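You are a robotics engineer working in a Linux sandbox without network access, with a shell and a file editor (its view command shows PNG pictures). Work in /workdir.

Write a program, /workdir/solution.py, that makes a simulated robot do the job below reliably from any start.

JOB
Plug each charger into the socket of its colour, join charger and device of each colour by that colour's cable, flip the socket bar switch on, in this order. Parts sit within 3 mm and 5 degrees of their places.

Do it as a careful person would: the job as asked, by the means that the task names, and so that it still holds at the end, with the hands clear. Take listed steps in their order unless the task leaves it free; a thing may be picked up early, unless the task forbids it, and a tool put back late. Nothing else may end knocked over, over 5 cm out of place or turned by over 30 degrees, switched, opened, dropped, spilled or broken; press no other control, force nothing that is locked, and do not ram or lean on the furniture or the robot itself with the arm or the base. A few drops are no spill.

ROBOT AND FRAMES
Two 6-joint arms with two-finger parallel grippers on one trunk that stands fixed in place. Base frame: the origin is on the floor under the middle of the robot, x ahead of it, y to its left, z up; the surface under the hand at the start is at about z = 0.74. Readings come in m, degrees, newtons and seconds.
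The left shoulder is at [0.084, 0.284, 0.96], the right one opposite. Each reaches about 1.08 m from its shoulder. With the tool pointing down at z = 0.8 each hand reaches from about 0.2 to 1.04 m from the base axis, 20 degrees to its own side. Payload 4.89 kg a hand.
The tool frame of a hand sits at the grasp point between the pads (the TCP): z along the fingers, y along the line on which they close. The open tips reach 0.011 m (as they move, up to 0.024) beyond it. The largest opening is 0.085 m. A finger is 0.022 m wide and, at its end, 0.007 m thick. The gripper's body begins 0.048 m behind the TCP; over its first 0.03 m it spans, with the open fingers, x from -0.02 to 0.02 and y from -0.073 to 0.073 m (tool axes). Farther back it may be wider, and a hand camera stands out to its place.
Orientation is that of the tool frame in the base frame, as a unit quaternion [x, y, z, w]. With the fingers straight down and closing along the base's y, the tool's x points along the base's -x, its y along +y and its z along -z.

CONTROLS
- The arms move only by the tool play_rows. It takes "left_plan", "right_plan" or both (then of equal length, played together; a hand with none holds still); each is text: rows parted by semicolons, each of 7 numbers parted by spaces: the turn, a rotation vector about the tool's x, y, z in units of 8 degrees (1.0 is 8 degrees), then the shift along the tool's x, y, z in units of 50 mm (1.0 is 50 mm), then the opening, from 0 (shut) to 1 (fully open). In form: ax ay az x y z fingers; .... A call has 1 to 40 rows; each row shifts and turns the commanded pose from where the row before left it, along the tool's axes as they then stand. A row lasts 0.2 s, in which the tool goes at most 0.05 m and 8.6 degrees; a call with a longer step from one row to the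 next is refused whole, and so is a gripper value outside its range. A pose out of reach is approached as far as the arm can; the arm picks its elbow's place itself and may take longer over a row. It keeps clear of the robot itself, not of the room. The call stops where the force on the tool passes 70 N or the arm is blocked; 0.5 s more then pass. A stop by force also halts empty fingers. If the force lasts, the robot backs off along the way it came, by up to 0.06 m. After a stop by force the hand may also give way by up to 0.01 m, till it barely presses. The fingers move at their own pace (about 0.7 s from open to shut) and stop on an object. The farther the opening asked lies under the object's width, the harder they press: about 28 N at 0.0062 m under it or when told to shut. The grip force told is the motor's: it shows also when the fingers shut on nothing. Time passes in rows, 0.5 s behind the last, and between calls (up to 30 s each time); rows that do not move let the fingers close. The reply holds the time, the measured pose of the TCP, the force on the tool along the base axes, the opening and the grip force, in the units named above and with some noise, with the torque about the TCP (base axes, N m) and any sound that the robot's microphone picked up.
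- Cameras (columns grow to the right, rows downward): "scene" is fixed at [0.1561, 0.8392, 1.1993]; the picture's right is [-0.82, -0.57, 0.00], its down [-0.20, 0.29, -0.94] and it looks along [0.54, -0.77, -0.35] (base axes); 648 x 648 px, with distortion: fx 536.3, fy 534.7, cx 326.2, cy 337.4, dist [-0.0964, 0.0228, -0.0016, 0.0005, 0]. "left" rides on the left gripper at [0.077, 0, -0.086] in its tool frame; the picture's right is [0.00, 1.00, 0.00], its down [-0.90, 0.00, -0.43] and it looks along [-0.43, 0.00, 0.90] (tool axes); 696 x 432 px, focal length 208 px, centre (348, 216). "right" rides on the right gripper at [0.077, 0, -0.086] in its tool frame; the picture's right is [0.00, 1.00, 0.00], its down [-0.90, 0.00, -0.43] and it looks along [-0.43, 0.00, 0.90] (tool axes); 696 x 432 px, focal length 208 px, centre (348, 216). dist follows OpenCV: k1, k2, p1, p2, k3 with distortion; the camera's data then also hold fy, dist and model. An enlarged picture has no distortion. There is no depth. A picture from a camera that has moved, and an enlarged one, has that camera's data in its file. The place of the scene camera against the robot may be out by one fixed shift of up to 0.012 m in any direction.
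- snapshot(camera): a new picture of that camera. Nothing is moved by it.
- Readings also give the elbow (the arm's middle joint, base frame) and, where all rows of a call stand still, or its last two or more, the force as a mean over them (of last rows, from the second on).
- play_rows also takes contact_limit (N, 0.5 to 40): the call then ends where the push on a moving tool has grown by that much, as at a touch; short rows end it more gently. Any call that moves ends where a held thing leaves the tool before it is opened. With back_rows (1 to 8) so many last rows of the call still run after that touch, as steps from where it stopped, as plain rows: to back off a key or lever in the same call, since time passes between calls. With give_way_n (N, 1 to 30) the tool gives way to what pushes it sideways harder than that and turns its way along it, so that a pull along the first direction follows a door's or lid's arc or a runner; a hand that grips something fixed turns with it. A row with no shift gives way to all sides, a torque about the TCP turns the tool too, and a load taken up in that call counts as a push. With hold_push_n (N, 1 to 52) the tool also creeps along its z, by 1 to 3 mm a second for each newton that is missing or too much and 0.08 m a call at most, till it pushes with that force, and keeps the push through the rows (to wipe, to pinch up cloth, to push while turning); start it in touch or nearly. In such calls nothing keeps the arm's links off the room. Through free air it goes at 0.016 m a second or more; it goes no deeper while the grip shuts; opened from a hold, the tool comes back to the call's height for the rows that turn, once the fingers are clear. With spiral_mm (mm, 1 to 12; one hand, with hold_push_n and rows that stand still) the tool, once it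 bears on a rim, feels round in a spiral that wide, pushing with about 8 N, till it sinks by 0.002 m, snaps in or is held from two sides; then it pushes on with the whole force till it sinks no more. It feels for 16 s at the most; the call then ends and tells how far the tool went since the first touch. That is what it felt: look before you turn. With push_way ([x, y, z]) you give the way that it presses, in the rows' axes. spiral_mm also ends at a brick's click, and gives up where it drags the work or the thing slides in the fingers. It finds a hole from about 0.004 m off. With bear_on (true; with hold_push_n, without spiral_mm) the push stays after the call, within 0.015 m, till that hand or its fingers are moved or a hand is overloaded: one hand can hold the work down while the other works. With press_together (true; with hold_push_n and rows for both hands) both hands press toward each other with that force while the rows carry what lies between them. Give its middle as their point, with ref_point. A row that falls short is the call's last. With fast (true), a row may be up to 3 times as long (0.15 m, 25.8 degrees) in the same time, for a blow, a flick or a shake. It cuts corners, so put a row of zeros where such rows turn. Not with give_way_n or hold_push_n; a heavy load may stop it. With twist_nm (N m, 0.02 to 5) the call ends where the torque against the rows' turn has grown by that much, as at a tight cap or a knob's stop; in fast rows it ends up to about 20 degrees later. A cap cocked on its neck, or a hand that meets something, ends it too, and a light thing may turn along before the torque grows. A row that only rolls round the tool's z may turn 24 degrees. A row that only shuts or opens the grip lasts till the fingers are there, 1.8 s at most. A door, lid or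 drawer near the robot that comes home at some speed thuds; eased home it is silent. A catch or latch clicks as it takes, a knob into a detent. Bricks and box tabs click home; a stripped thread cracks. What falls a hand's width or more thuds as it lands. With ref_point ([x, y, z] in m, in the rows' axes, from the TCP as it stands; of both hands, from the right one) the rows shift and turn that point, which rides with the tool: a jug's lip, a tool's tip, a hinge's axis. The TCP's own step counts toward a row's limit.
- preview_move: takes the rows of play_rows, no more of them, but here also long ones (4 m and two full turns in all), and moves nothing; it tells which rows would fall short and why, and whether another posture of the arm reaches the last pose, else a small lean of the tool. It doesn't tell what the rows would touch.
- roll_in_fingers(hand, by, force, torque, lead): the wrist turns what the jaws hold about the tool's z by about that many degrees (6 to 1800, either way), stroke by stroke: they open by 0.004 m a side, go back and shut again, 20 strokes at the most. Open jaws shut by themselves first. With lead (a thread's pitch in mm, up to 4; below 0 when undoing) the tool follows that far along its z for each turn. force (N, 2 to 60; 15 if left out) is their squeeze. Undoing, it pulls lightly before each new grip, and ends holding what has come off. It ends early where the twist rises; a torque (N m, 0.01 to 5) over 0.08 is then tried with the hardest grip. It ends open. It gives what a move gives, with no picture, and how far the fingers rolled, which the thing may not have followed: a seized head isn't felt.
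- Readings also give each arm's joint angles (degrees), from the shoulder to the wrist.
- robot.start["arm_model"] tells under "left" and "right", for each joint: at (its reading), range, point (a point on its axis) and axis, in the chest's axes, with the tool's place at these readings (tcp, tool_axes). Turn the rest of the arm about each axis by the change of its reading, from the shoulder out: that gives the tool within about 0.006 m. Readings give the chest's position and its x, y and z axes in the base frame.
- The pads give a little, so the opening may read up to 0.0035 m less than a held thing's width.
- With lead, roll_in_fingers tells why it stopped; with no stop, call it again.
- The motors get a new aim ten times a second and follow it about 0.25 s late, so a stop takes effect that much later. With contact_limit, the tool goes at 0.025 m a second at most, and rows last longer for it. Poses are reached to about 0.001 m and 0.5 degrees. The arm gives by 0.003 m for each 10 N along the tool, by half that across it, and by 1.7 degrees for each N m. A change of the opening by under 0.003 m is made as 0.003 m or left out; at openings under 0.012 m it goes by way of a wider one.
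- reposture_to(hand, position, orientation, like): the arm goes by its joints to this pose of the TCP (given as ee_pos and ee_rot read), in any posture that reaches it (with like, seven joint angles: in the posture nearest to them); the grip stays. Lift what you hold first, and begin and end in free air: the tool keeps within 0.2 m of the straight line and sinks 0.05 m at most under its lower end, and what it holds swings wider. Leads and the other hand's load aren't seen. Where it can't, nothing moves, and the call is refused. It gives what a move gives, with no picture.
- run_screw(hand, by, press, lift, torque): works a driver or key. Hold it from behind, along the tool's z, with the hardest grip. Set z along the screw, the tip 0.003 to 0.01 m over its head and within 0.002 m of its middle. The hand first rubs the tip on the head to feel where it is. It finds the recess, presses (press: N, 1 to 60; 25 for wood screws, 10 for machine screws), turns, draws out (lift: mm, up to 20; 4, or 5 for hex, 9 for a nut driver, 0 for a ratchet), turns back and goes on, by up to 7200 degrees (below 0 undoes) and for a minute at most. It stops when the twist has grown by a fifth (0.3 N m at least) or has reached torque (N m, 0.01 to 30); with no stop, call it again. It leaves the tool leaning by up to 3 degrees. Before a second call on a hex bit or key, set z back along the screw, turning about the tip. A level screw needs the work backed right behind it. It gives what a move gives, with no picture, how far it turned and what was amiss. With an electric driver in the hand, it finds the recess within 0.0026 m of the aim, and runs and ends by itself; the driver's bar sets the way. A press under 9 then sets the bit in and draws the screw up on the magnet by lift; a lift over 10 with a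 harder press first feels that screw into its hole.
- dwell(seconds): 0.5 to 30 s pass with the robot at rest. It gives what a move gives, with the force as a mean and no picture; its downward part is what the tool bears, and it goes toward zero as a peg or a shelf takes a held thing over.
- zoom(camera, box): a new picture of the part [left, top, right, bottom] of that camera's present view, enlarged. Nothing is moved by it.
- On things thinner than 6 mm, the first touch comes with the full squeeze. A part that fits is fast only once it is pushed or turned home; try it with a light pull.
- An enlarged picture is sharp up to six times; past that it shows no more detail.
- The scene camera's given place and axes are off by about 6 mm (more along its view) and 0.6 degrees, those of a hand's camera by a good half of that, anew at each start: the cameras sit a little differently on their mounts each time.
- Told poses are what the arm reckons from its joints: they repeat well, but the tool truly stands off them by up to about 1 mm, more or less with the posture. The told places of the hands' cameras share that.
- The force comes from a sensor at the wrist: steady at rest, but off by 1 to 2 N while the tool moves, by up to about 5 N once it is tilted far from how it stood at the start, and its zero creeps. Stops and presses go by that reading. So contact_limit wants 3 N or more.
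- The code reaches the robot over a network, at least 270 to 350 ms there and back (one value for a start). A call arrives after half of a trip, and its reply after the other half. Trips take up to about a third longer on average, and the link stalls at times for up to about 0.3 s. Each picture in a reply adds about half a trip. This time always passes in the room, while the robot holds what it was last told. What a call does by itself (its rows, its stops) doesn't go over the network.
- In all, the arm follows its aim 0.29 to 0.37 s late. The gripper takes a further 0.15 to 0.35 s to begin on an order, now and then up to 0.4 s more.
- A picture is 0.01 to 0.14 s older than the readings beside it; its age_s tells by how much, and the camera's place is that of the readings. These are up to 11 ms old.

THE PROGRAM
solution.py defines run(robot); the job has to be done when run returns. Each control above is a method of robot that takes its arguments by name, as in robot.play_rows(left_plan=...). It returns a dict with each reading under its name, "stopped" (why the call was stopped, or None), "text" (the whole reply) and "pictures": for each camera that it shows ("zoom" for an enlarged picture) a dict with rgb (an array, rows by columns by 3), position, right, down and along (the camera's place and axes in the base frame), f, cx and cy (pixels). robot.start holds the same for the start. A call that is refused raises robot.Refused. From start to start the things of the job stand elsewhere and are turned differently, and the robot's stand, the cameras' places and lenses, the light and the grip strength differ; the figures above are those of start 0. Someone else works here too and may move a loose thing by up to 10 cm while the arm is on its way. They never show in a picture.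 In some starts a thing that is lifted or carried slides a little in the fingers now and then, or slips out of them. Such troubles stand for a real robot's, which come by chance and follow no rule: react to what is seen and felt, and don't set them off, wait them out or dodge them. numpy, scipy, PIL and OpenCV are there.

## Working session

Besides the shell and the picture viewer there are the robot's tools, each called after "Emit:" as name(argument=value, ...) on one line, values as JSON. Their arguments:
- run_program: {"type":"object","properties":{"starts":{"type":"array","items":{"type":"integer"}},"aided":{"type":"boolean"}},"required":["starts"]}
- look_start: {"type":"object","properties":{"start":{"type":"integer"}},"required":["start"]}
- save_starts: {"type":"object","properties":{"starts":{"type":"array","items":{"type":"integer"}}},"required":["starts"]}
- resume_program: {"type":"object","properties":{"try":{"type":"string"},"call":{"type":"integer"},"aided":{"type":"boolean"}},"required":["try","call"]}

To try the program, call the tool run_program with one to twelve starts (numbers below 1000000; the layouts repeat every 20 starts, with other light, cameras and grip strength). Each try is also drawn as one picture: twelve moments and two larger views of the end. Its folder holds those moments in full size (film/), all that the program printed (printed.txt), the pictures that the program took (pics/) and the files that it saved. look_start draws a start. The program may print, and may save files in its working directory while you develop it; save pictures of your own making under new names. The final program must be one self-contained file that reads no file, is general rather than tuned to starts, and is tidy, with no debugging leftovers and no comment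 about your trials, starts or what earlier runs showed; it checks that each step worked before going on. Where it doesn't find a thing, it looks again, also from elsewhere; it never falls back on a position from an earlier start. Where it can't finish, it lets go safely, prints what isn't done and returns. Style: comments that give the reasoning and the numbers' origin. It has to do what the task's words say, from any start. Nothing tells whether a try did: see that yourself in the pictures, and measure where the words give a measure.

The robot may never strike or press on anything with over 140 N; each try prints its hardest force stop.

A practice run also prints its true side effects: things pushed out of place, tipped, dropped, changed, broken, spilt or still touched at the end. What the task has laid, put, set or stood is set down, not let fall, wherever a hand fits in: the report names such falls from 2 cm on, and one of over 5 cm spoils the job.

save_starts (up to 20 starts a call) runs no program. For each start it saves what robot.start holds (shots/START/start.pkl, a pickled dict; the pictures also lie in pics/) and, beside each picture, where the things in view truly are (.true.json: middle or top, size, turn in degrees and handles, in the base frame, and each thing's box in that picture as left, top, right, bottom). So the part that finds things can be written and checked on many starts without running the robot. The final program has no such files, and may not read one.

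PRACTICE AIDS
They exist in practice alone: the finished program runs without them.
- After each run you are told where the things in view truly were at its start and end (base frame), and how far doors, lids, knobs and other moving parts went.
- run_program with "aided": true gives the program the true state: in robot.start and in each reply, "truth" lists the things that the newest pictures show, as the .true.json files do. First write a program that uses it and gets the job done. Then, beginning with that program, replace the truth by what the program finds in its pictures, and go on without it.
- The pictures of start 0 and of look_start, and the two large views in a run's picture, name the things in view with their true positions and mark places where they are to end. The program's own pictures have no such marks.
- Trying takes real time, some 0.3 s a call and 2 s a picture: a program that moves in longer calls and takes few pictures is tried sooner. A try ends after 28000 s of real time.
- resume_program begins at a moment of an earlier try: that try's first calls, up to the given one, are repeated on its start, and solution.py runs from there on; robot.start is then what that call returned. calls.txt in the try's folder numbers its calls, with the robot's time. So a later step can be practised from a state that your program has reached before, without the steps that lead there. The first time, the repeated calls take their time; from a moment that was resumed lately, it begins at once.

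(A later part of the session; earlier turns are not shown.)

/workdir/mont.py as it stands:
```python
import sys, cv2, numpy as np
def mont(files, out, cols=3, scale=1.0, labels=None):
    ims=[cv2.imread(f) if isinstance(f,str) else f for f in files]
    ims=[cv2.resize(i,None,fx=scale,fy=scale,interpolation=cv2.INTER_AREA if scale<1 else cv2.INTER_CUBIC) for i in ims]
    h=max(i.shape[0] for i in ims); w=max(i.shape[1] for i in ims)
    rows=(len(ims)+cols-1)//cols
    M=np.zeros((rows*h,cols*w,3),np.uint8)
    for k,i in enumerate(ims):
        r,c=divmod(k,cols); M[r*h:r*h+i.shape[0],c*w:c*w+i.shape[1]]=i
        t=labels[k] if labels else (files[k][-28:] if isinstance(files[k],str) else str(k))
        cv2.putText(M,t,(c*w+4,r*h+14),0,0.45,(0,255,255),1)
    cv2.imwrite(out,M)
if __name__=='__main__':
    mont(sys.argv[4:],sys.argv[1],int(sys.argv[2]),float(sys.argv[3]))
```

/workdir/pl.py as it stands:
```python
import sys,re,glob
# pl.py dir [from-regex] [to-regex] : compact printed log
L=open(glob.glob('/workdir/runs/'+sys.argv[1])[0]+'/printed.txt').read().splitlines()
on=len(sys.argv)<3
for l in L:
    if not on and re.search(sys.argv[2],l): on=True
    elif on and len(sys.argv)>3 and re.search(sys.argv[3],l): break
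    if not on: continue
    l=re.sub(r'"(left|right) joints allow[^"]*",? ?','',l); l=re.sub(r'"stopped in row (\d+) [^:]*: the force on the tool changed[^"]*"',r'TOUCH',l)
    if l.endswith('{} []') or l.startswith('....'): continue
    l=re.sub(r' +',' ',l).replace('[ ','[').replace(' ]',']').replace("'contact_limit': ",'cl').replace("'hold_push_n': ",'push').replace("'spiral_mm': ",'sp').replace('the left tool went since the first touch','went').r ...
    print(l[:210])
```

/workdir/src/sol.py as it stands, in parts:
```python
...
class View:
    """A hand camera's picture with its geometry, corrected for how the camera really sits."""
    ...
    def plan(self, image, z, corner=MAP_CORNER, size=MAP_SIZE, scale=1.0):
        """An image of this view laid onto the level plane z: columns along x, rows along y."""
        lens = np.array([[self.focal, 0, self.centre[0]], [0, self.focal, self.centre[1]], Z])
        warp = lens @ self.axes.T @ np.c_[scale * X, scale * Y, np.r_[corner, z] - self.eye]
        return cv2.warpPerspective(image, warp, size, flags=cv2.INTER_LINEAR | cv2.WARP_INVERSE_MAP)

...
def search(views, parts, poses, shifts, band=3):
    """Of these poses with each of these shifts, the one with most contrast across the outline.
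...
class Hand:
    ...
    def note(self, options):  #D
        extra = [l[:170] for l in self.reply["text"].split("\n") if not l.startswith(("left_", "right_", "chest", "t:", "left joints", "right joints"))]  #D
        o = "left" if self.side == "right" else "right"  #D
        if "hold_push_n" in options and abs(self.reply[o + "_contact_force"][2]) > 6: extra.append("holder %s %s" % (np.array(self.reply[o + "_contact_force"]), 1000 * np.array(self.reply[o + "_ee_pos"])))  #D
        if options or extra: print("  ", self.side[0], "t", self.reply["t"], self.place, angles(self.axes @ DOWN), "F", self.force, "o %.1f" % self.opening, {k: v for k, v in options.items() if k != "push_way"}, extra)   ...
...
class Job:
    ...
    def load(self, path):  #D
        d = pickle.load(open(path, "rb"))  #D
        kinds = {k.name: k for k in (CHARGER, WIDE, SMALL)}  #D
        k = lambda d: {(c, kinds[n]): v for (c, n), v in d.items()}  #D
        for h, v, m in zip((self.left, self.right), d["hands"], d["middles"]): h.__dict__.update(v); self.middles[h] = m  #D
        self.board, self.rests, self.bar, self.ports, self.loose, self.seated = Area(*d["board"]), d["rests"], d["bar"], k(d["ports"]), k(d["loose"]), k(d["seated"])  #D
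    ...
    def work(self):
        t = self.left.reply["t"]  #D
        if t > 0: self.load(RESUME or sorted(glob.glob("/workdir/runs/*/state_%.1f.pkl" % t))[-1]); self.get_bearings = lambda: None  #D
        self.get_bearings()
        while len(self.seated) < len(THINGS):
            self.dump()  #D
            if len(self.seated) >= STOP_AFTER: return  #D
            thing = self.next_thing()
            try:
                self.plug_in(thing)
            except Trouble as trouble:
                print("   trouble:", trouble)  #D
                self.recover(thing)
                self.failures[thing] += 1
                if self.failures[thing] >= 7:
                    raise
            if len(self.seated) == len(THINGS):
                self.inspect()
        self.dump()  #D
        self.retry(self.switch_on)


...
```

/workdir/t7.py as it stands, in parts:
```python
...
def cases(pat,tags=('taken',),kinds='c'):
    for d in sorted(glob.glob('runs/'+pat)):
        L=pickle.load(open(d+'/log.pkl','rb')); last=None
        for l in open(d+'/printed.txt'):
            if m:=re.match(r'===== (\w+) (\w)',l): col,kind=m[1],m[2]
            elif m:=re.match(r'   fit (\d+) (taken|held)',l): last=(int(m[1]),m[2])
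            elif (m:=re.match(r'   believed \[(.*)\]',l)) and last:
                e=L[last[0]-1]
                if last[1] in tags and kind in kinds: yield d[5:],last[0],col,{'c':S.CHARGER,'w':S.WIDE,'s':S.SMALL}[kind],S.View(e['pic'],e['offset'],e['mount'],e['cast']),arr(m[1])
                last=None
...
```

```bash
cd /workdir && sed -i 's/"left joints", "right joints"))\]/"left joints", "right joints", "stops so far"))]/' src/sol.py && cat > tab.py <<'E'
import sys,re,glob,numpy as np
arr=lambda s:np.array(s.split(),float)
f=lambda a:' '.join(('%.1f'%v).replace('-0.0','0').replace('.0','') for v in a)
# tab.py dirs [regex on the whole line]
for d in sorted(glob.glob('/workdir/runs/'+sys.argv[1])):
    print('#####',d.split('/')[-1]); out=''; n=0
    def flush():
        global out
        if out and (len(sys.argv)<3 or re.search(sys.argv[2],out)): print(out)
        out=''
    for l in open(d+'/printed.txt'):
        if m:=re.match(r'===== (\w)\w+ (\w)[\w ]+? (\d) (\w)\w+ t (\d+)',l): flush(); out='%s%s%s %s|'%(m[1],m[2],m[3],m[5])
        elif m:=re.match(r'   fit (\d+) (\w+) \[(.*)\] (.*)',l):
            n=m[1]
            if m[2] in('lying','slanted') and (float(m[4])<.7 or abs(arr(m[3])[4:]).max()>4): out+=' %s#%s(%s;%s)'%(m[2][0].upper(),n,f(arr(m[3])[2:]),m[4][1:])
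        elif m:=re.match(r'   held \[(.*)\] (.*)',l):
            e=arr(m[1])
            if abs(e[:3]).max()>1.6 or abs(e[4])>3 or float(m[2])<.7: out+=' H#%s(%s;%s)'%(n,f(e[[0,1,2,4]]),m[2][1:])
        elif m:=re.match(r'   tip (\w) \[(.*?)\] (\S+) (\w+)',l): out+=' %s%s%s'%(m[1],f(arr(m[2])[:1]),('/'+m[3]+'S'*(m[4]=='True'))*(m[1]=='p'))
        elif m:=re.match(r'   floor at (\S*)',l): out+=' fl%.1f'%float(m[1])
        elif m:=re.match(r'   (trouble|not there|elsewhere)(.*)',l): out+=' <'+re.sub(r' +',' ',m[1].replace('trouble','')+m[2])[:48]+'>'
        if 'left the tool' in l: out+=' DROP'
        if re.search(r'stopped in row.*(70 N|blocked|passed)',l.split("'stops so far")[0]+l.split("70 N'")[-1]): out+=' STOP'
    flush()
E
python3 tab.py '016_*' '<|DROP|STOP|H#|S#|fl[3-9]' | cut -c1-260
```

```text
##### 016_start1
gc0 127| <: the fingers closed to 0.0 mm, not 40.1 mm>
gc1 142| <elsewhere green charger [656.8 334.1 777.9 9. 0.> t-0.2 l-0.2 s0 t0.3 l0.3 s9.3 p16.4/21S
gw0 560| L#67(749.9 90.1 1.6 -0.5;.64) S#67(750 90.1 1.6 -1.1;.65) fl-2.0 t2.4 l3.9 p10/22S
##### 016_start14
rc0 85| t1.2 l1.2 s10.1 p17.5/21 p26.3/29 H#29(-6.6 -0.5 0 -1.5;.97) t3.3 l3.5 p18.6/16S
gc0 143| t0.9 l1 s10.3 p12.8/24 p22.5/29 H#34(-9.6 0.2 0 5.1;.96) t1.5 l1.6 s11.8 p16.7/23S
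gs0 460| fl-0.5 t0.8 l1.5 s4 STOP p10.4/14S
gw0 543| L#64(746.7 90.3 0.8 0.9;.68) S#64(746.7 90.3 0.8 1.1;.68) fl1.1 H#65(0.3 -1.1 0 6.1;.63) H#66(1.7 0.2 -3.5 -1.6;.87) t1.3 l1.4 s6.2 p13.3/21S
rw0 608| L#71(747.1 89.9 0.5 0.3;.67) S#71(747.1 89.9 0.5 0.3;.67) fl0.7 H#72(0.7 -1.1 0 0.2;.57) t-0.2 l3 s5.1 p10.8/22S
pw0 668| fl3.0 fl1.3 H#78(2.7 -1.2 -3.2 7;.63) H#79(0.2 0.2 0 -6.4;.77) t1.4 l1.3 s2.1 p3.7/24 p15.1/28 H#80(-10.1 0.2 0 9.5;.84) t-6.5 H#81(-6 -0.2 7.8 -0.5;.89) <: the opening for the purple wide plug is not wh>
pw1 764| <: the opening for the purple wide plug is not to>
ys0 881| <elsewhere yellow small plug [ 757.3 -211.9 749.4> L#99(749.5 -22 -5.6 1;.87) fl0.9 t1.4 l2.6 s4.3 p13/14S
pw2 968| <: the opening for the purple wide plug is not to>
pw3 982| <elsewhere purple wide plug [ 632.8 -225.9 744.9 > L#108(749.4 -16.7 -5.2 1.6;.70) fl-2.1 <: the fingers closed to 18.0 mm, not 16.1 mm>
pw4 1011| L#112(750.8 -17.9 -4.9 17.7;.81) fl-3.0 <: the fingers closed to 18.0 mm, not 16.1 mm>
pw5 1038| L#116(749.4 -19.2 -5.2 4.5;.75) fl-2.4 <: the fingers closed to 18.0 mm, not 16.1 mm>
pw6 1064| L#120(749 -19.9 -4.9 1.3;.71) fl-1.6 <: the fingers closed to 18.0 mm, not 16.1 mm>
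##### 016_start18
rc0 88| <: a finger met something beside the red charger>
rc1 101| <: a finger met something beside the red charger>
gc0 113| <: a finger met something beside the green charge>
gc1 125| <: a finger met something beside the green charge>
pc0 207| H#41(3.3 -0.5 0 -20.1;.87) <: the purple charger does not sit in the fingers>
pc1 241| H#45(4.2 0.1 0 -15.4;.82) STOP <: the left hand was stopped on its way>
rc2 276| <: a finger met something beside the red charger>
gc2 288| <: a finger met something beside the green charge>
pc2 393| H#61(0.7 0.2 -3.9 -0.9;.98) t0.3 l0.3 s10.6 p16.2/21S
pw0 821| fl3.7 fl1.8 fl-0.7 H#100(-1.2 0 0 4.4;.80) t-0.9 l-0.8 s-0.9 t-1.7 t0.9 l1 s5.6 p6.5/25 p10.5/32S
ys0 965| fl1.6 t0.7 l0.9 s3.9 p11.2/14 H#110(0.2 -0.3 0 0.6;.48) <: the yellow small plug does not sit in the fing>
ys1 1065| L#115(746.3 89.5 0.5 5.3;.89) fl1.7 t3.5 l12.3 t4 l10.8 <: the opening for the yellow small plug is not w>
yw0 1156| fl1.8 fl-1.8 H#127(-0.5 0.5 0 -3.3;.84) t0.5 l3.8 p10.3/22S
ys2 1242| L#133(747.9 -37.7 -6.3 0.7;.89) fl-0.2 t-1.2 l0.2 s2.9 p10.3/14 H#136(0.2 -0.9 0 4.3;.70) t-3.2 H#137(-3.8 0.2 3 -4.3;.73) t3 l3 s4.8 p13/13 <: the opening for the yellow small plug is not w>
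##### 016_start2
rs0 257| fl-0.1 t-0.4 l2.1 s4.2 STOP p9.9/15S H#47(-1 0.4 3.1 6.4;.66) <: the opening for the red small plug is not wher> DROP
rs1 338| <: the board with the devices is not to be seen> <: the board with the devices is not to be seen> <: the board with the devices is not to be seen> <: the board with the devices is not to be seen>
ps0 350| fl3.5 fl3.5 fl3.3 t0.3 l0.5 s3.9 p7.6/17S
gs0 445| fl11.7 <: a finger met something beside the green small >
gs1 466| <: the board with the devices is not to be seen> <: the board with the devices is not to be seen> <: the board with the devices is not to be seen> <: the board with the devices is not to be seen>
ys0 527| <not there yellow small plug> <not there yellow small plug> L#80(746.5 -0.5 1 -0.1;.26) S#80(748 -0.7 9.8 -13.1;.27) L#83(747.3 0 7.7 -0.5;.30) S#83(748 0.5 11.2 -16.7;.27) L#86(746.9 -1.6 2.2 -1.5;.33) S#86(745.3 -1.3 21.9 -15.2;.29) L#89(746.1 0 1.1
ys1 585| <: the board with the devices is not to be seen> <: the board with the devices is not to be seen> <: the board with the devices is not to be seen> <: the board with the devices is not to be seen>
gw0 594| fl2.9 H#100(0.8 -0.4 0 3.9;.78) H#101(-1.1 0 0 3.7;.79) t-0.4 l2.8 s4.6 p10/23S
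rw0 656| <elsewhere red wide plug [645.5 111.8 745.2 126.3> L#106(749.3 125.4 -3.6 -8.6;.75) fl6.1 fl-0.6 t-0.2 l-0.3 s0.6 t-1.4 l-1.3 s-0.3 t1.3 l1.4 s2.4 p2.4/26 p5.3/34 H#111(-1.8 0.1 0 3.2;.83) t-1.5 l-0.5 s-0.9 <: the red wide plug does not go in>
rw1 810| L#115(749.5 110 2.4 7.6;.94) fl-0.8 H#116(1.2 -0.4 0 -1.1;.44) <: the red wide plug does not sit in the fingers >
yw0 852| fl6.6 fl4.3 fl4.4 <: a finger met something beside the yellow wide >
yw1 897| fl4.0 fl4.1 fl4.2 <: a finger met something beside the yellow wide >
ys2 946| <: the board with the devices is not to be seen> <: the board with the devices is not to be seen> <: the board with the devices is not to be seen> <: the board with the devices is not to be seen>
ys3 956| <: the board with the devices is not to be seen> <: the board with the devices is not to be seen> <: the board with the devices is not to be seen> <: the board with the devices is not to be seen>
rs2 964| <: the board with the devices is not to be seen> <: the board with the devices is not to be seen> <: the board with the devices is not to be seen> <: the board with the devices is not to be seen>
rs3 972| <: the board with the devices is not to be seen> <: the board with the devices is not to be seen> <: the board with the devices is not to be seen> <: the board with the devices is not to be seen>
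gs2 981| <: the board with the devices is not to be seen> <: the board with the devices is not to be seen> <: the board with the devices is not to be seen> <: the board with the devices is not to be seen>
gs3 989| <: the board with the devices is not to be seen> <: the board with the devices is not to be seen> <: the board with the devices is not to be seen> <: the board with the devices is not to be seen>
rw2 998| L#148(750.5 89.4 2.2 14.3;.92) fl-2.4 <: the fingers closed to 18.1 mm, not 16.1 mm>
rw3 1025| L#152(749.9 88.8 1.5 14.4;.87) fl-1.4 <: the fingers closed to 18.1 mm, not 16.1 mm>
yw2 1050| <: the opening for the yellow wide plug is not to>
yw3 1060| <: the opening for the yellow wide plug is not to>
ys4 1067| <: the board with the devices is not to be seen> <: the board with the devices is not to be seen> <: the board with the devices is not to be seen> <: the board with the devices is not to be seen>
ys5 1079| <: the board with the devices is not to be seen> <: the board with the devices is not to be seen> <: the board with the devices is not to be seen> <: the board with the devices is not to be seen>
rs4 1087| <: the board with the devices is not to be seen> <: the board with the devices is not to be seen> <: the board with the devices is not to be seen> <: the board with the devices is not to be seen>
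rs5 1095| <: the board with the devices is not to be seen> <: the board with the devices is not to be seen> <: the board with the devices is not to be seen> <: the board with the devices is not to be seen>
gs4 1104| <: the board with the devices is not to be seen> <: the board with the devices is not to be seen> <: the board with the devices is not to be seen> <: the board with the devices is not to be seen>
gs5 1112| <: the board with the devices is not to be seen> <: the board with the devices is not to be seen> <: the board with the devices is not to be seen> <: the board with the devices is not to be seen>
rw4 1120| L#178(750.8 88.6 1.5 16;.89) fl-2.0 <: the fingers closed to 18.1 mm, not 16.1 mm>
rw5 1147| L#182(750.4 87.6 1.9 16.2;.91) fl-2.1 <: the fingers closed to 18.1 mm, not 16.1 mm>
yw4 1172| fl3.3 fl3.2 fl3.3 fl-1.6 t-4.2 t-4 H#193(-5.8 0.1 6.2 -0.4;.81) t-4.2 H#194(-4.2 -0.1 4.5 -0.1;.80) t-4.7 l-1.9 s-2 <: the yellow wide plug does not go in>
yw5 1310| <elsewhere yellow wide plug [ 705.5 -190.9 750.6 > fl10.4 <: a finger met something beside the yellow wide >
ys6 1343| <: the board with the devices is not to be seen> <: the board with the devices is not to be seen> <: the board with the devices is not to be seen> <: the board with the devices is not to be seen>
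##### 016_start3
rs0 250| L#44(749.1 89.9 -0.1 4.5;.89) fl-0.8 t-1.9 H#47(-0.1 0.4 0 9.9;.83) t-0.6 l1.5 s2.8 p3.2/18 p7.4/23 H#48(-0.4 -0.1 0 -7;.82) t1.9 l2.2 s5.7 p10.1/16S
gw0 538| L#65(749 90 1.3 -0.4;.66) S#65(749 90.1 1.3 -0.1;.67) fl-0.4 H#66(2.9 0.7 -4.7 11.1;.59) t2.8 l2.7 s4.8 p5.4/26 p6.1/35 H#68(-2.3 -0.8 0 8;.62) <: the green wide plug does not sit in the finger>
gw1 619| L#72(752.8 101.4 7.6 -3.2;.68) S#72(753.5 101.8 9.4 -44.4;.87) fl-3.1 <: the fingers closed to 17.9 mm, not 16.1 mm>
rw0 646| L#76(748.2 90 1.5 -0.5;.66) fl0.3 H#77(0.3 -0.1 0 7.4;.66) H#78(1.6 -0.2 -3.7 2;.85) t2 l1.9 s4.9 p5.1/25 p8.1/34 H#79(-4 0.4 3.9 -3.7;.82) t-1.2 l-1.1 s3.8 p8.6/22S p9.2/34S
ys0 831| fl4.0 fl3.2 fl1.1 t-1.6 t1.3 l1.9 s3.5 p8.6/16S
yw0 927| fl0.5 fl-0.4 H#102(1.4 -0.5 -3.2 8.4;.65) H#103(0.1 -0.2 0 -3.5;.84) t0.9 l0.9 s1.2 t0.2 l0.1 s4.9 p10.3/22S
gw2 1052| <not there green wide plug> L#111(759.8 133.6 10.1 2.1;.77) fl6.3 fl-2.9 H#112(-1.8 0.4 0 7.3;.62) H#113(0.1 -0.5 0 -6.7;.82) t-1.3 l-1.1 s0.4 t2.1 l2.1 s2 t2.7 l2.8 s3.3 p3.3/26 p5/34 H#116(-1.5 0 0 3.8;.88) t2.7 l2.8 s2.2 p2.8/26 p3.6/35 <: the gre
gw3 1234| L#120(758.3 128.6 8.6 -1.8;.66) S#120(758.9 128.4 12.9 -23.7;.83) fl1.1 H#121(-2.1 -0.3 0 4.1;.66) t-1.2 l-1.2 s-1 <: the green wide plug does not sit in the finger>
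gw4 1307| L#127(759.1 125.3 5 -1.6;.68) S#127(759.6 125.2 10 -24.2;.91) fl0.6 H#128(-1.3 -0.3 0 12.9;.44) <: the green wide plug does not sit in the finger>
gw5 1350| L#132(758.7 127.7 9.8 -6.6;.78) fl7.3 fl-2.0 STOP <: the left hand was stopped on its way>
gw6 1392| L#136(760.3 121.2 9 2.8;.68) S#136(760.6 120.9 14.7 -27.6;.94) fl6.0 fl-3.1 H#137(-1.3 -0.4 0 2.5;.62) t1 l1 s1.1 t-0.7 l-0.8 s0.3 t0.6 l0.6 s1.9 t0.1 l0.1 s0.9 <: the green wide plug does not go in>
##### 016_start5
pc0 159| <: the fingers closed to 0.0 mm, not 40.1 mm>
yc0 174| H#37(0.9 -0.5 -4.5 0.6;.92) t0.8 l0.8 s11 p17.4/21S
pc1 216| <elsewhere purple charger [558.7 262.4 777.4 -2.4> t-0.1 l-0.1 s10.8 p16.8/22S
gs0 428| L#60(745.6 89.9 0.7 -4.9;.87) fl2.4 H#61(2.4 0.6 0 1.5;.76) t-0.9 l1.2 s4.6 p8.1/16S
gw0 506| fl0.3 H#67(-0.4 -0.2 0 4.7;.77) t1.7 l3.2 p9.9/21S
##### 016_start8
rc0 84| <: a finger met something beside the red charger>
rc1 98| <: a finger met something beside the red charger>
gc0 110| <: a finger met something beside the green charge>
gc1 123| <: a finger met something beside the green charge>
pc0 184| DROP <: it slipped out of the fingers>
pc1 198| H#42(2.8 -0.2 0 -21.2;.88) <: the purple charger does not sit in the fingers>
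rc2 232| <: a finger met something beside the red charger>
rc3 245| t0.5 l0.4 s11.4 p13.7/24 p22.7/29 H#49(-8.6 0 0 2.2;.96) t2 l2.2 s11.6 p19/21S
pc2 362| DROP <: it slipped out of the fingers>
pc3 380| t-0.1 l-0.1 s10.7 p14.2/23 p24.6/29 H#60(-10.4 -0.3 0 2.6;.93) t1.9 l2 s10.7 p17.3/21S
gs0 618| fl1.0 t1 l1.8 s4.4 STOP p10.8/12S
gw0 701| fl-1.7 H#83(-1.5 0.2 0 5.9;.77) t-1.1 l-1.1 s-0.8 t0.3 l0.3 s4.3 p11.2/21S
ys0 881| fl0.4 t2.2 l2.4 s5.2 STOP p11.5/15S
##### 016_start9
gs0 419| fl2.1 t1.4 l1.6 s4.5 STOP p10.9/15S
```

```bash
cd /workdir && sed -i "s/    if l.endswith('{} \[\]')/    l=re.sub(r\"'stops so far[^']*',? ?\",'',l)\n    if l.endswith('{} []')/" pl.py && python3 pl.py 016_start2 '===== red small' '===== red small plug 1' | grep -v 'fit \|believed\|carry\|floor' | cut -c1-250; grep -h -A1 "bear_on" runs/016_start{9,18}/printed.txt | grep bear_on | cut -c1-110;  grep -h "holder" runs/016_start{9,18}/printed.txt | sed 's/.*F \(\[[^]]*\]\).*hold_push_n.: \([0-9]*\).*holder/\1 \2/' | cut -c1-100 | head -24
```

```text
===== red small plug 0 left t 257.2
 l t 274.1 [705.2 89.3 768.2] [89.6 -0.1 0.1] F [0.6 0.6 1.4] o 21.2 {cl5} [TOUCH]
 held [0.7 0 0. 0.5 1.7 0.] 0.79
 rest [903. -49.8 793.7]
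 missed right [903. -49.8 807.7] [-1.8 1.3 -1.9]
 r t 292.0 [904. -50.2 795.4] [-108.9 -38. -0.1] F [0.7 1.3 1.6] o 0.0 {cl5} [TOUCH]
 r t 295.6 [903.6 -50.7 795.] [-108.1 -39.4 0.8] F [-7.8 -1.5 39.] o 0.0 {push48, 'bear_on': True} []
 held [-0.6 -0.4 0 0.1 -0.2 0.] 0.75
 l t 300.5 [735.1 9.2 797.2] [-0.8 -1.5 -0.5] F [-0.4 0.8 -0.3] o 12.4 {cl4} [TOUCH]
 tip t [-0.4 -0.1 -0.] 0 False [-0.4 -0.2 -0.1]
 l t 302.4 [737.6 9.3 797.3] [-0.9 -1.6 -0.6] F [-6.2 0.6 1.4] o 12.4 {push9} ['holder [-8.3 -1. 46.7] [903.7 -50.7 795.]']
 tip l [2.1 -0.1 0.] 6 False [-0.5 -0.3 -0.3]
 l t 319.6 [739.8 9.2 797.] [-1.1 -1.7 0.3] F [-7.7 0.5 2.] o 12.4 {push9, sp2} ['went: [0.0018, -0.0002, -0.0001]', 'holder [-8.1 -1.5 46.9] [904. -50.6 795.]']
 tip s [4.2 0.1 -0.3] 8 False [-0.8 -0.4 0.7]
 l t 322.2 [745.7 9.5 797.2] [-1.1 -2.3 -0.1] F [-14.6 1. 4.4] o 12.4 {push20} ['heard: snap', 'stopped in row 9 (right hand): the force on the tool passed its limit at 70 N (the readings are from after the sto
 tip p [9.9 0.2 -0.3] 15 True [-0.8 -1. 0.2]
 missed left [726. 9.5 797.6] [-5.8 -0.1 1.2]
 held [-1. 0.4 3.1 -0.1 6.4 0.] 0.66
 trouble: the opening for the red small plug is not where it was
 missed right [820. -290. 950.] [-1.6 -1.6 9.6]
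 l t 338.8 [706.5 85.7 839.9] [80.5 -7.4 -0.5] F [0.2 0.3 0.1] o 0.0 {} ['stopped in row 14 (left hand): the held thing left the tool; the commanded pose is now the measured one']
   r t 294.2 [902.9   1.9 795. ] [-107.4  -39.4    0.7] F [-14.6  -1.7  37.6] o 0.0 {'hold_push_n': 48, 'bear_
   l t 378.1 [900.3   9.8 796.6] [107.4 -39.3  -0.6] F [-10.1   1.1  38.6] o 0.0 {'hold_push_n': 48, 'bear_on'
   l t 458.3 [904.6 -71.  796.7] [106.9 -39.4  -1. ] F [-9.9  1.8 38.1] o 0.0 {'hold_push_n': 48, 'bear_on': T
   l t 723.4 [ 865.9 -182.4  796.6] [107.  -39.7  -1. ] F [-9.7  4.  37.8] o 0.0 {'hold_push_n': 48, 'bear_on'
   r t 480.8 [949.3 -46.8 795.3] [-107.1  -39.4    1. ] F [-8.6 -2.2 38.4] o 0.0 {'hold_push_n': 48, 'bear_on'
   l t 569.2 [937.6 -34.2 796.1] [107.1 -39.3  -1. ] F [-11.    2.   38.6] o 0.0 {'hold_push_n': 48, 'bear_on'
   l t 650.3 [934.4 -45.4 796.1] [107.4 -39.4  -0.9] F [-10.5   1.4  39. ] o 0.0 {'hold_push_n': 48, 'bear_on'
   l t 1010.2 [934.  -45.7 796.2] [107.  -39.1  -0.9] F [-9.8  1.8 39. ] o 0.0 {'hold_push_n': 48, 'bear_on': 
   l t 1111.0 [938.6 -37.2 796.1] [107.9 -39.5  -1. ] F [-10.3   1.8  38.7] o 0.0 {'hold_push_n': 48, 'bear_on
   l t 1289.8 [940.  -35.6 796.2] [108.4 -39.3  -0.9] F [-9.3  3.2 38.8] o 0.0 {'hold_push_n': 48, 'bear_on': 
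   l t 1422.8 [946.3 -36.4 796.2] [111.7 -39.4  -0.6] F [-9.2  1.7 39. ] o 0.0 {'hold_push_n': 48, 'bear_on': 
[-7.4  0.9  0.1] 9 [-16.7  -2.2  48.4] [903.    1.9 795. ]']
[-8.   0.3  0.7] 9 [-13.   -1.1  47.5] [903.9   1.9 795.3]']
[-15.8   1.9   2. ] 20 [-8.4 -1.  46.2] [905.2   1.5 795.1]']
[-8.  -0.6  0.2] 9 [-10.7   0.8  46.4] [900.4   9.8 796.6]']
[-8.2  0.1  2.3] 9 [-8.9  0.5 45.5] [900.9  10.  796.7]']
[-16.8  -6.1   8.6] 20 [-7.8  0.5 45.5] [901.   10.  796.7]']
[-7.6 -0.6  1.5] 9 [-10.9   1.9  47.1] [904.7 -71.  796.7]']
[-8.1 -0.   1.1] 9 [-9.8  2.7 47.2] [905.  -71.2 796.7]']
[-7.4  0.5  0.5] 9 [-11.2   4.6  48.1] [ 866.  -182.4  796.6]']
[-8.1  1.4  2. ] 9 [-11.7   4.6  48.7] [ 866.4 -182.5  796.6]']
[-14.6   0.4   1.6] 20 [-2.2  2.2 47.6] [ 868.8 -182.5  796.7]']
[-6.2  0.8 -0.5] 9 [-10.2  -1.8  47.2] [949.6 -46.8 795.3]']
[-8.   1.1  1.3] 9 [-7.6 -2.1 47. ] [949.7 -46.7 795.3]']
[-17.5   1.3   4.4] 20 [-3.2 -2.  45.8] [950.5 -47.1 795.2]']
[-22.6   3.5   4.4] 26 [-0.5 -3.7 45.9] [951.5 -47.6 795. ]']
[-7.  -0.1  0.2] 9 [-12.2   1.8  47.4] [937.7 -34.3 796.1]']
[-8.2  0.2  1.8] 9 [-12.6   3.3  49. ] [938.1 -34.4 796.1]']
[-15.9  -1.6   1.7] 20 [-9.4  3.7 48.6] [938.7 -34.5 796.1]']
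[-6.  -0.2  3.2] 9 [-11.5   1.2  47.6] [934.5 -45.4 796.1]']
[-8.1 -0.1  2.7] 9 [-10.8   1.5  47.7] [934.7 -45.4 796.1]']
[-15.9  -2.8   5.5] 20 [-9.2  0.7 47.2] [934.8 -45.4 796.1]']
[-7.4 -0.4  2.1] 9 [-10.7   1.6  47.7] [934.1 -45.7 796.2]']
[-7.9 -1.3  1.9] 9 [-10.    1.7  47.5] [934.4 -45.7 796.2]']
[-13.9  -4.9   2. ] 20 [-3.4  1.5 46.5] [936.1 -44.7 796. ]']
```

```bash
cd /workdir && python3 pl.py 016_start8 '===== red charger 0' '===== green' | cut -c1-200; grep -h 'STOP\|passed\|70 N' runs/016_start9/printed.txt | grep 'stopped in' | head -1 | cut -c1-500
```

```text
===== red charger 0 left t 84.9
 fit 26 lying [740.1 346.8 776.8 -3.5 -1. -0.] 0.99
 l t 95.4 [740.9 346.9 806.7] [-3.6 0.1 -0.5] F [-0.2 0.4 1.2] o 62.5 {cl8} [TOUCH]
 trouble: a finger met something beside the red charger
===== red charger 1 left t 98.7
 fit 28 lying [740.3 346.8 777.1 -3.5 -1.4 -0.2] 0.83
 l t 107.0 [740.7 346.7 809.1] [-3.6 -0.1 -0.1] F [0.8 0.5 1.5] o 52.5 {cl8} [TOUCH]
 trouble: a finger met something beside the red charger
   r t 485.4 [ 742.4 -131.4  796.9] [-0.6 -1.8  0.9] F [-14.6  -1.4   0.8] o 12.4 {'hold_push_n': 20} ['heard: snap', 'stops so far: 1, the hardest at 70 N', 'stopped in row 10 (left hand): the force on the tool passed its limit at 70 N (the readings are from after the stop); the commanded pose is now the measured one']
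```

```bash
cd /workdir && cat > t11.py <<'E'
from t7 import *
L=pickle.load(open('runs/016_start18/log.pkl','rb'))
ims=[]
for e in [e for e in L if e['tag']=='survey' and e['side']=='right'][:1]:
    v=S.View(e['pic'],e['offset'],e['mount'],e['cast']); print(v.eye)
    for z in (768,):
        im=v.plan(e['pic']['rgb'][...,::-1].copy(),z,np.array([760,-350]),(600,1075),0.4)
        im=cv2.convertScaleAbs(im,alpha=1.5)
        im=np.ascontiguousarray(im.transpose(1,0,2))
        for x in range(780,1000,20): cv2.putText(im,str(x),(0,int((x-760)/.4)+4),0,.4,(0,255,255),1); cv2.line(im,(30,int((x-760)/.4)),(45,int((x-760)/.4)),(0,255,255))
        for y in range(-320,80,40): cv2.putText(im,str(y),(int((y+350)/.4)-14,12),0,.4,(0,255,255),1); cv2.line(im,(int((y+350)/.4),15),(int((y+350)/.4),30),(0,255,255))
        ims.append(im)
cv2.imwrite('v/a.png',np.vstack(ims))
E
python3 t11.py; grep 'fit .* port' runs/016_start18/printed.txt | sed -n '5,7p;11p'
```

```text
[ 595.7 -157.2 1138.9]
   fit 63 port [800.8   7.6 775.8   0.    0.    0.1] 0.82
   fit 70 port [800.1 -84.7 783.5   0.    0.    0.1] 1.00
   fit 76 port [ 800.9 -179.4  773.5    0.     0.     0.2] 0.99
   fit 105 port [ 800.8 -273.9  780.8    0.     0.     0.2] 0.76
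```

View /workdir/v/a.png

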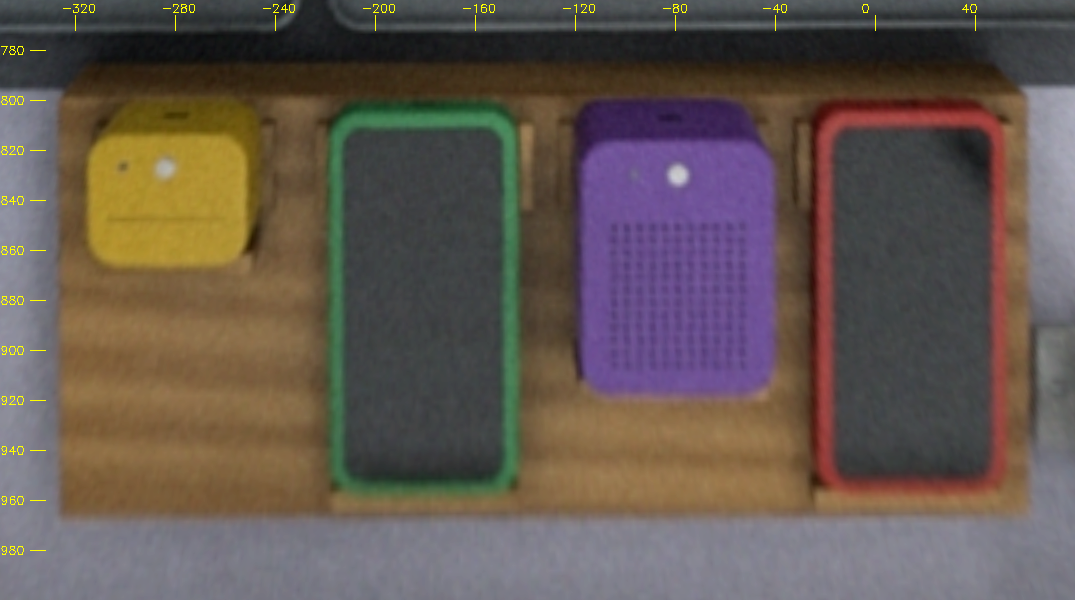

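```bash
cd /workdir && python3 pl.py 016_start18 '===== red charger 0' '===== yellow' | cut -c1-150;  python3 pl.py 016_start8 '===== green charger 0' '===== yellow' | cut -c1-150; grep -h 'mount' runs/016_start{8,18,9}/printed.txt | cut -c1-120; python3 - <<'E'
import cv2
from mont import mont
mont(['runs/016_start8/fit_026_lying.jpg','runs/016_start18/fit_026_lying.jpg'],'v/a.png',1,0.8)
E
```

```text
===== red charger 0 left t 88.1
 fit 26 lying [821.1 292.8 777.6 -8.9 -0.4 1.] 0.93
 l t 98.3 [820.8 292.7 808.] [-9.2 -0.1 -0.2] F [0.4 1.1 2.1] o 62.4 {cl8} [TOUCH]
 trouble: a finger met something beside the red charger
===== red charger 1 left t 101.6
 fit 28 lying [807.7 265.8 778.1 -11.3 -0.6 2.4] 0.86
 l t 109.8 [808.6 266.1 804.2] [-11.1 -0.1 -0.2] F [-0.1 0.4 1.] o 52.4 {cl8} [TOUCH]
 trouble: a finger met something beside the red charger
===== green charger 0 left t 113.4
 fit 30 lying [807.3 208.4 778. -10.6 -0.9 0.3] 0.92
 l t 122.2 [806.7 208.4 808.] [-10.7 0.1 0.2] F [0.3 0 2.7] o 61.9 {cl8} [TOUCH]
 trouble: a finger met something beside the green charger
===== green charger 1 left t 125.5
 fit 32 lying [807.4 208.4 777.7 -10.5 -0.4 1.1] 0.98
 l t 134.7 [807.4 208.1 804.3] [-10.6 -0.1 0.2] F [0.1 -0.3 0.9] o 52.9 {cl8} [TOUCH]
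 trouble: a finger met something beside the green charger
===== green charger 0 left t 110.2
 fit 30 lying [734.2 296.5 777.7 -3.4 -1. -3.9] 0.88
 l t 119.8 [734.3 297.1 806.7] [-3.2 0 0.6] F [0.4 0.5 2.3] o 61.4 {cl8} [TOUCH]
 trouble: a finger met something beside the green charger
===== green charger 1 left t 123.1
 fit 32 lying [734.7 296.5 776.7 -3.5 -1.2 -2.7] 0.91
 l t 131.7 [734.9 296.4 803.6] [-3.4 0 -0.1] F [0. -0.6 0.9] o 52.9 {cl8} [TOUCH]
 trouble: a finger met something beside the green charger
   mount [-2.7 -5.1 -3.1  1.7 -2.3  2.1] [ 1.1 -1.3 -0.5] [174  91  39  56  69  95]
   mount [ 0.2  2.8 -6.4  7.5 -0.4  0. ] [ 1.  -0.1 -0.6] [219 106  29  65  29  44]
   mount [ 4.8 -2.3  1.8  1.  -2.9 -0.2] [ 1.3  0.9 -0.6] [304 166  48 123 125 162]
   mount [ 1.7 -0.9  4.7 -1.2  1.1 -6.5] [ 0.2  0.6 -0.4] [227 115  28  48  37  60]
   mount [-2.4  1.9 -3.2  5.3  9.  -0.1] [ 0.2  1.7 -0.6] [195 111  44  70  52  72]
   mount [ 1.8 -1.   3.  -8.6 -1.4 -3.5] [-0.4  0.4 -0.7] [224 119  16  49  43  63]
```

View /workdir/v/a.png

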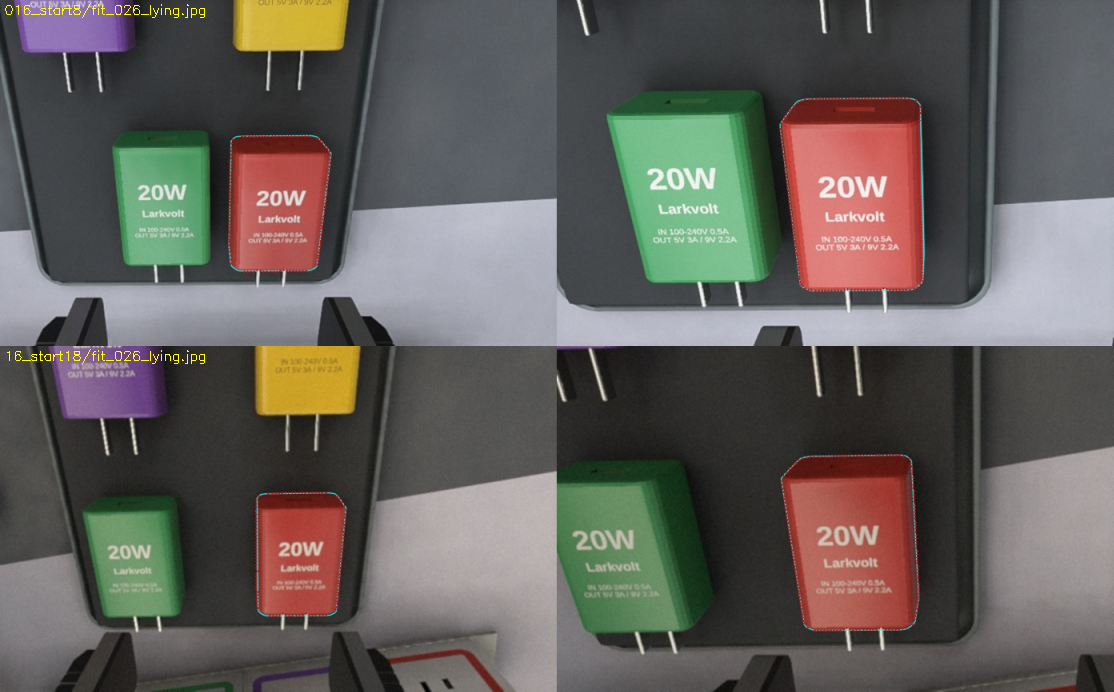

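```bash
cd /workdir && for s in 14 8; do python3 pl.py 016_start$s '===== red charger [03]' '===== (yellow|purple)' | grep 'push\|tip [ts]\|held \[.*\] 0.9.$' | grep -v fit | sed 's/^ l t [0-9.]* //; s/stopped in row.*//' | cut -c1-130 | head -22; done; python3 - <<'E'
import cv2
from mont import mont
mont(['runs/016_start3/fit_066_held.jpg','runs/016_start3/fit_067_held.jpg','runs/016_start14/fit_078_held.jpg',cv2.imread('runs/016_start3/fit_065_lying.jpg')[:,696:]],'v/a.png',2,0.8)
E
```

```text
 held [1.5 -1.1 0 0.2 -1.1 0.] 0.97
 held [-0.2 0.6 0 0.2 1.3 0.] 0.92
 tip t [1.2 -0.4 -0.6] -0 False [-0.3 -0.3 -0.1]
[870.6 411.4 790.3] [-0.3 -0.5 0.2] F [-8.7 0.3 1.4] o 40.0 {push9} []
[879.4 412.6 790.5] [-0.6 0 -0.1] F [-7.3 1. 1.5] o 40.0 {push9, sp2} ['went: [0.0089, 0.001, 0.0003]', '
 tip s [10.1 0.6 0.1] 7 False [-0.3 -0.1 -0.4]
[887.1 412.3 790.1] [-0.6 -1.5 -0.1] F [-21.4 0.4 3.4] o 40.0 {push28} []
[896. 412.1 789.] [-0.6 -1.9 -0.1] F [-29.4 0.9 3.] o 40.0 {push36.4} []
 held [-6.6 -0.5 0 -0.2 -1.5 0.] 0.97
 tip t [3.3 0.5 1.3] 1 False [-0.1 0.6 0.1]
[880.1 412.6 790.5] [-0.1 2.1 0.3] F [-8.2 0 1.9] o 40.0 {push9} []
[895.4 412.3 790.1] [-0.1 1.4 0.3] F [-15.6 -0.6 1.9] o 40.0 {push28} ['heard: snap']
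 held [0.5 -0.6 0 0.4 0.4 0.] 0.90
 held [0.3 -0.3 0 -0.1 -0.4 0.] 0.99
 tip t [0.9 -0.2 0.] 1 False [-0.2 -0.2 -0.]
[870.6 260.2 790.7] [-0.6 -0.2 -0.] F [-8.6 0.3 1.4] o 40.0 {push9} []
[879.6 260.2 789.] [-0.2 1.6 0.2] F [-7.5 0.7 1.2] o 40.0 {push9, sp2} ['went: [0.009, 0.0, -0.0016]', '
 tip s [10.3 0.2 -0.3] 8 False [0.2 1.3 0.2]
[882.4 260.2 789.1] [-0.2 0.1 0.2] F [-24. 1.9 4.5] o 40.0 {push28} []
[892.1 260.1 787.9] [-0.2 -0.1 0.2] F [-29. 2.4 4.2] o 40.0 {push36.4} []
 held [-9.6 0.2 0 0. 5.1 0.] 0.96
 tip t [1.5 0.1 0.9] 0 False [-0. 0.6 -0.1]
```

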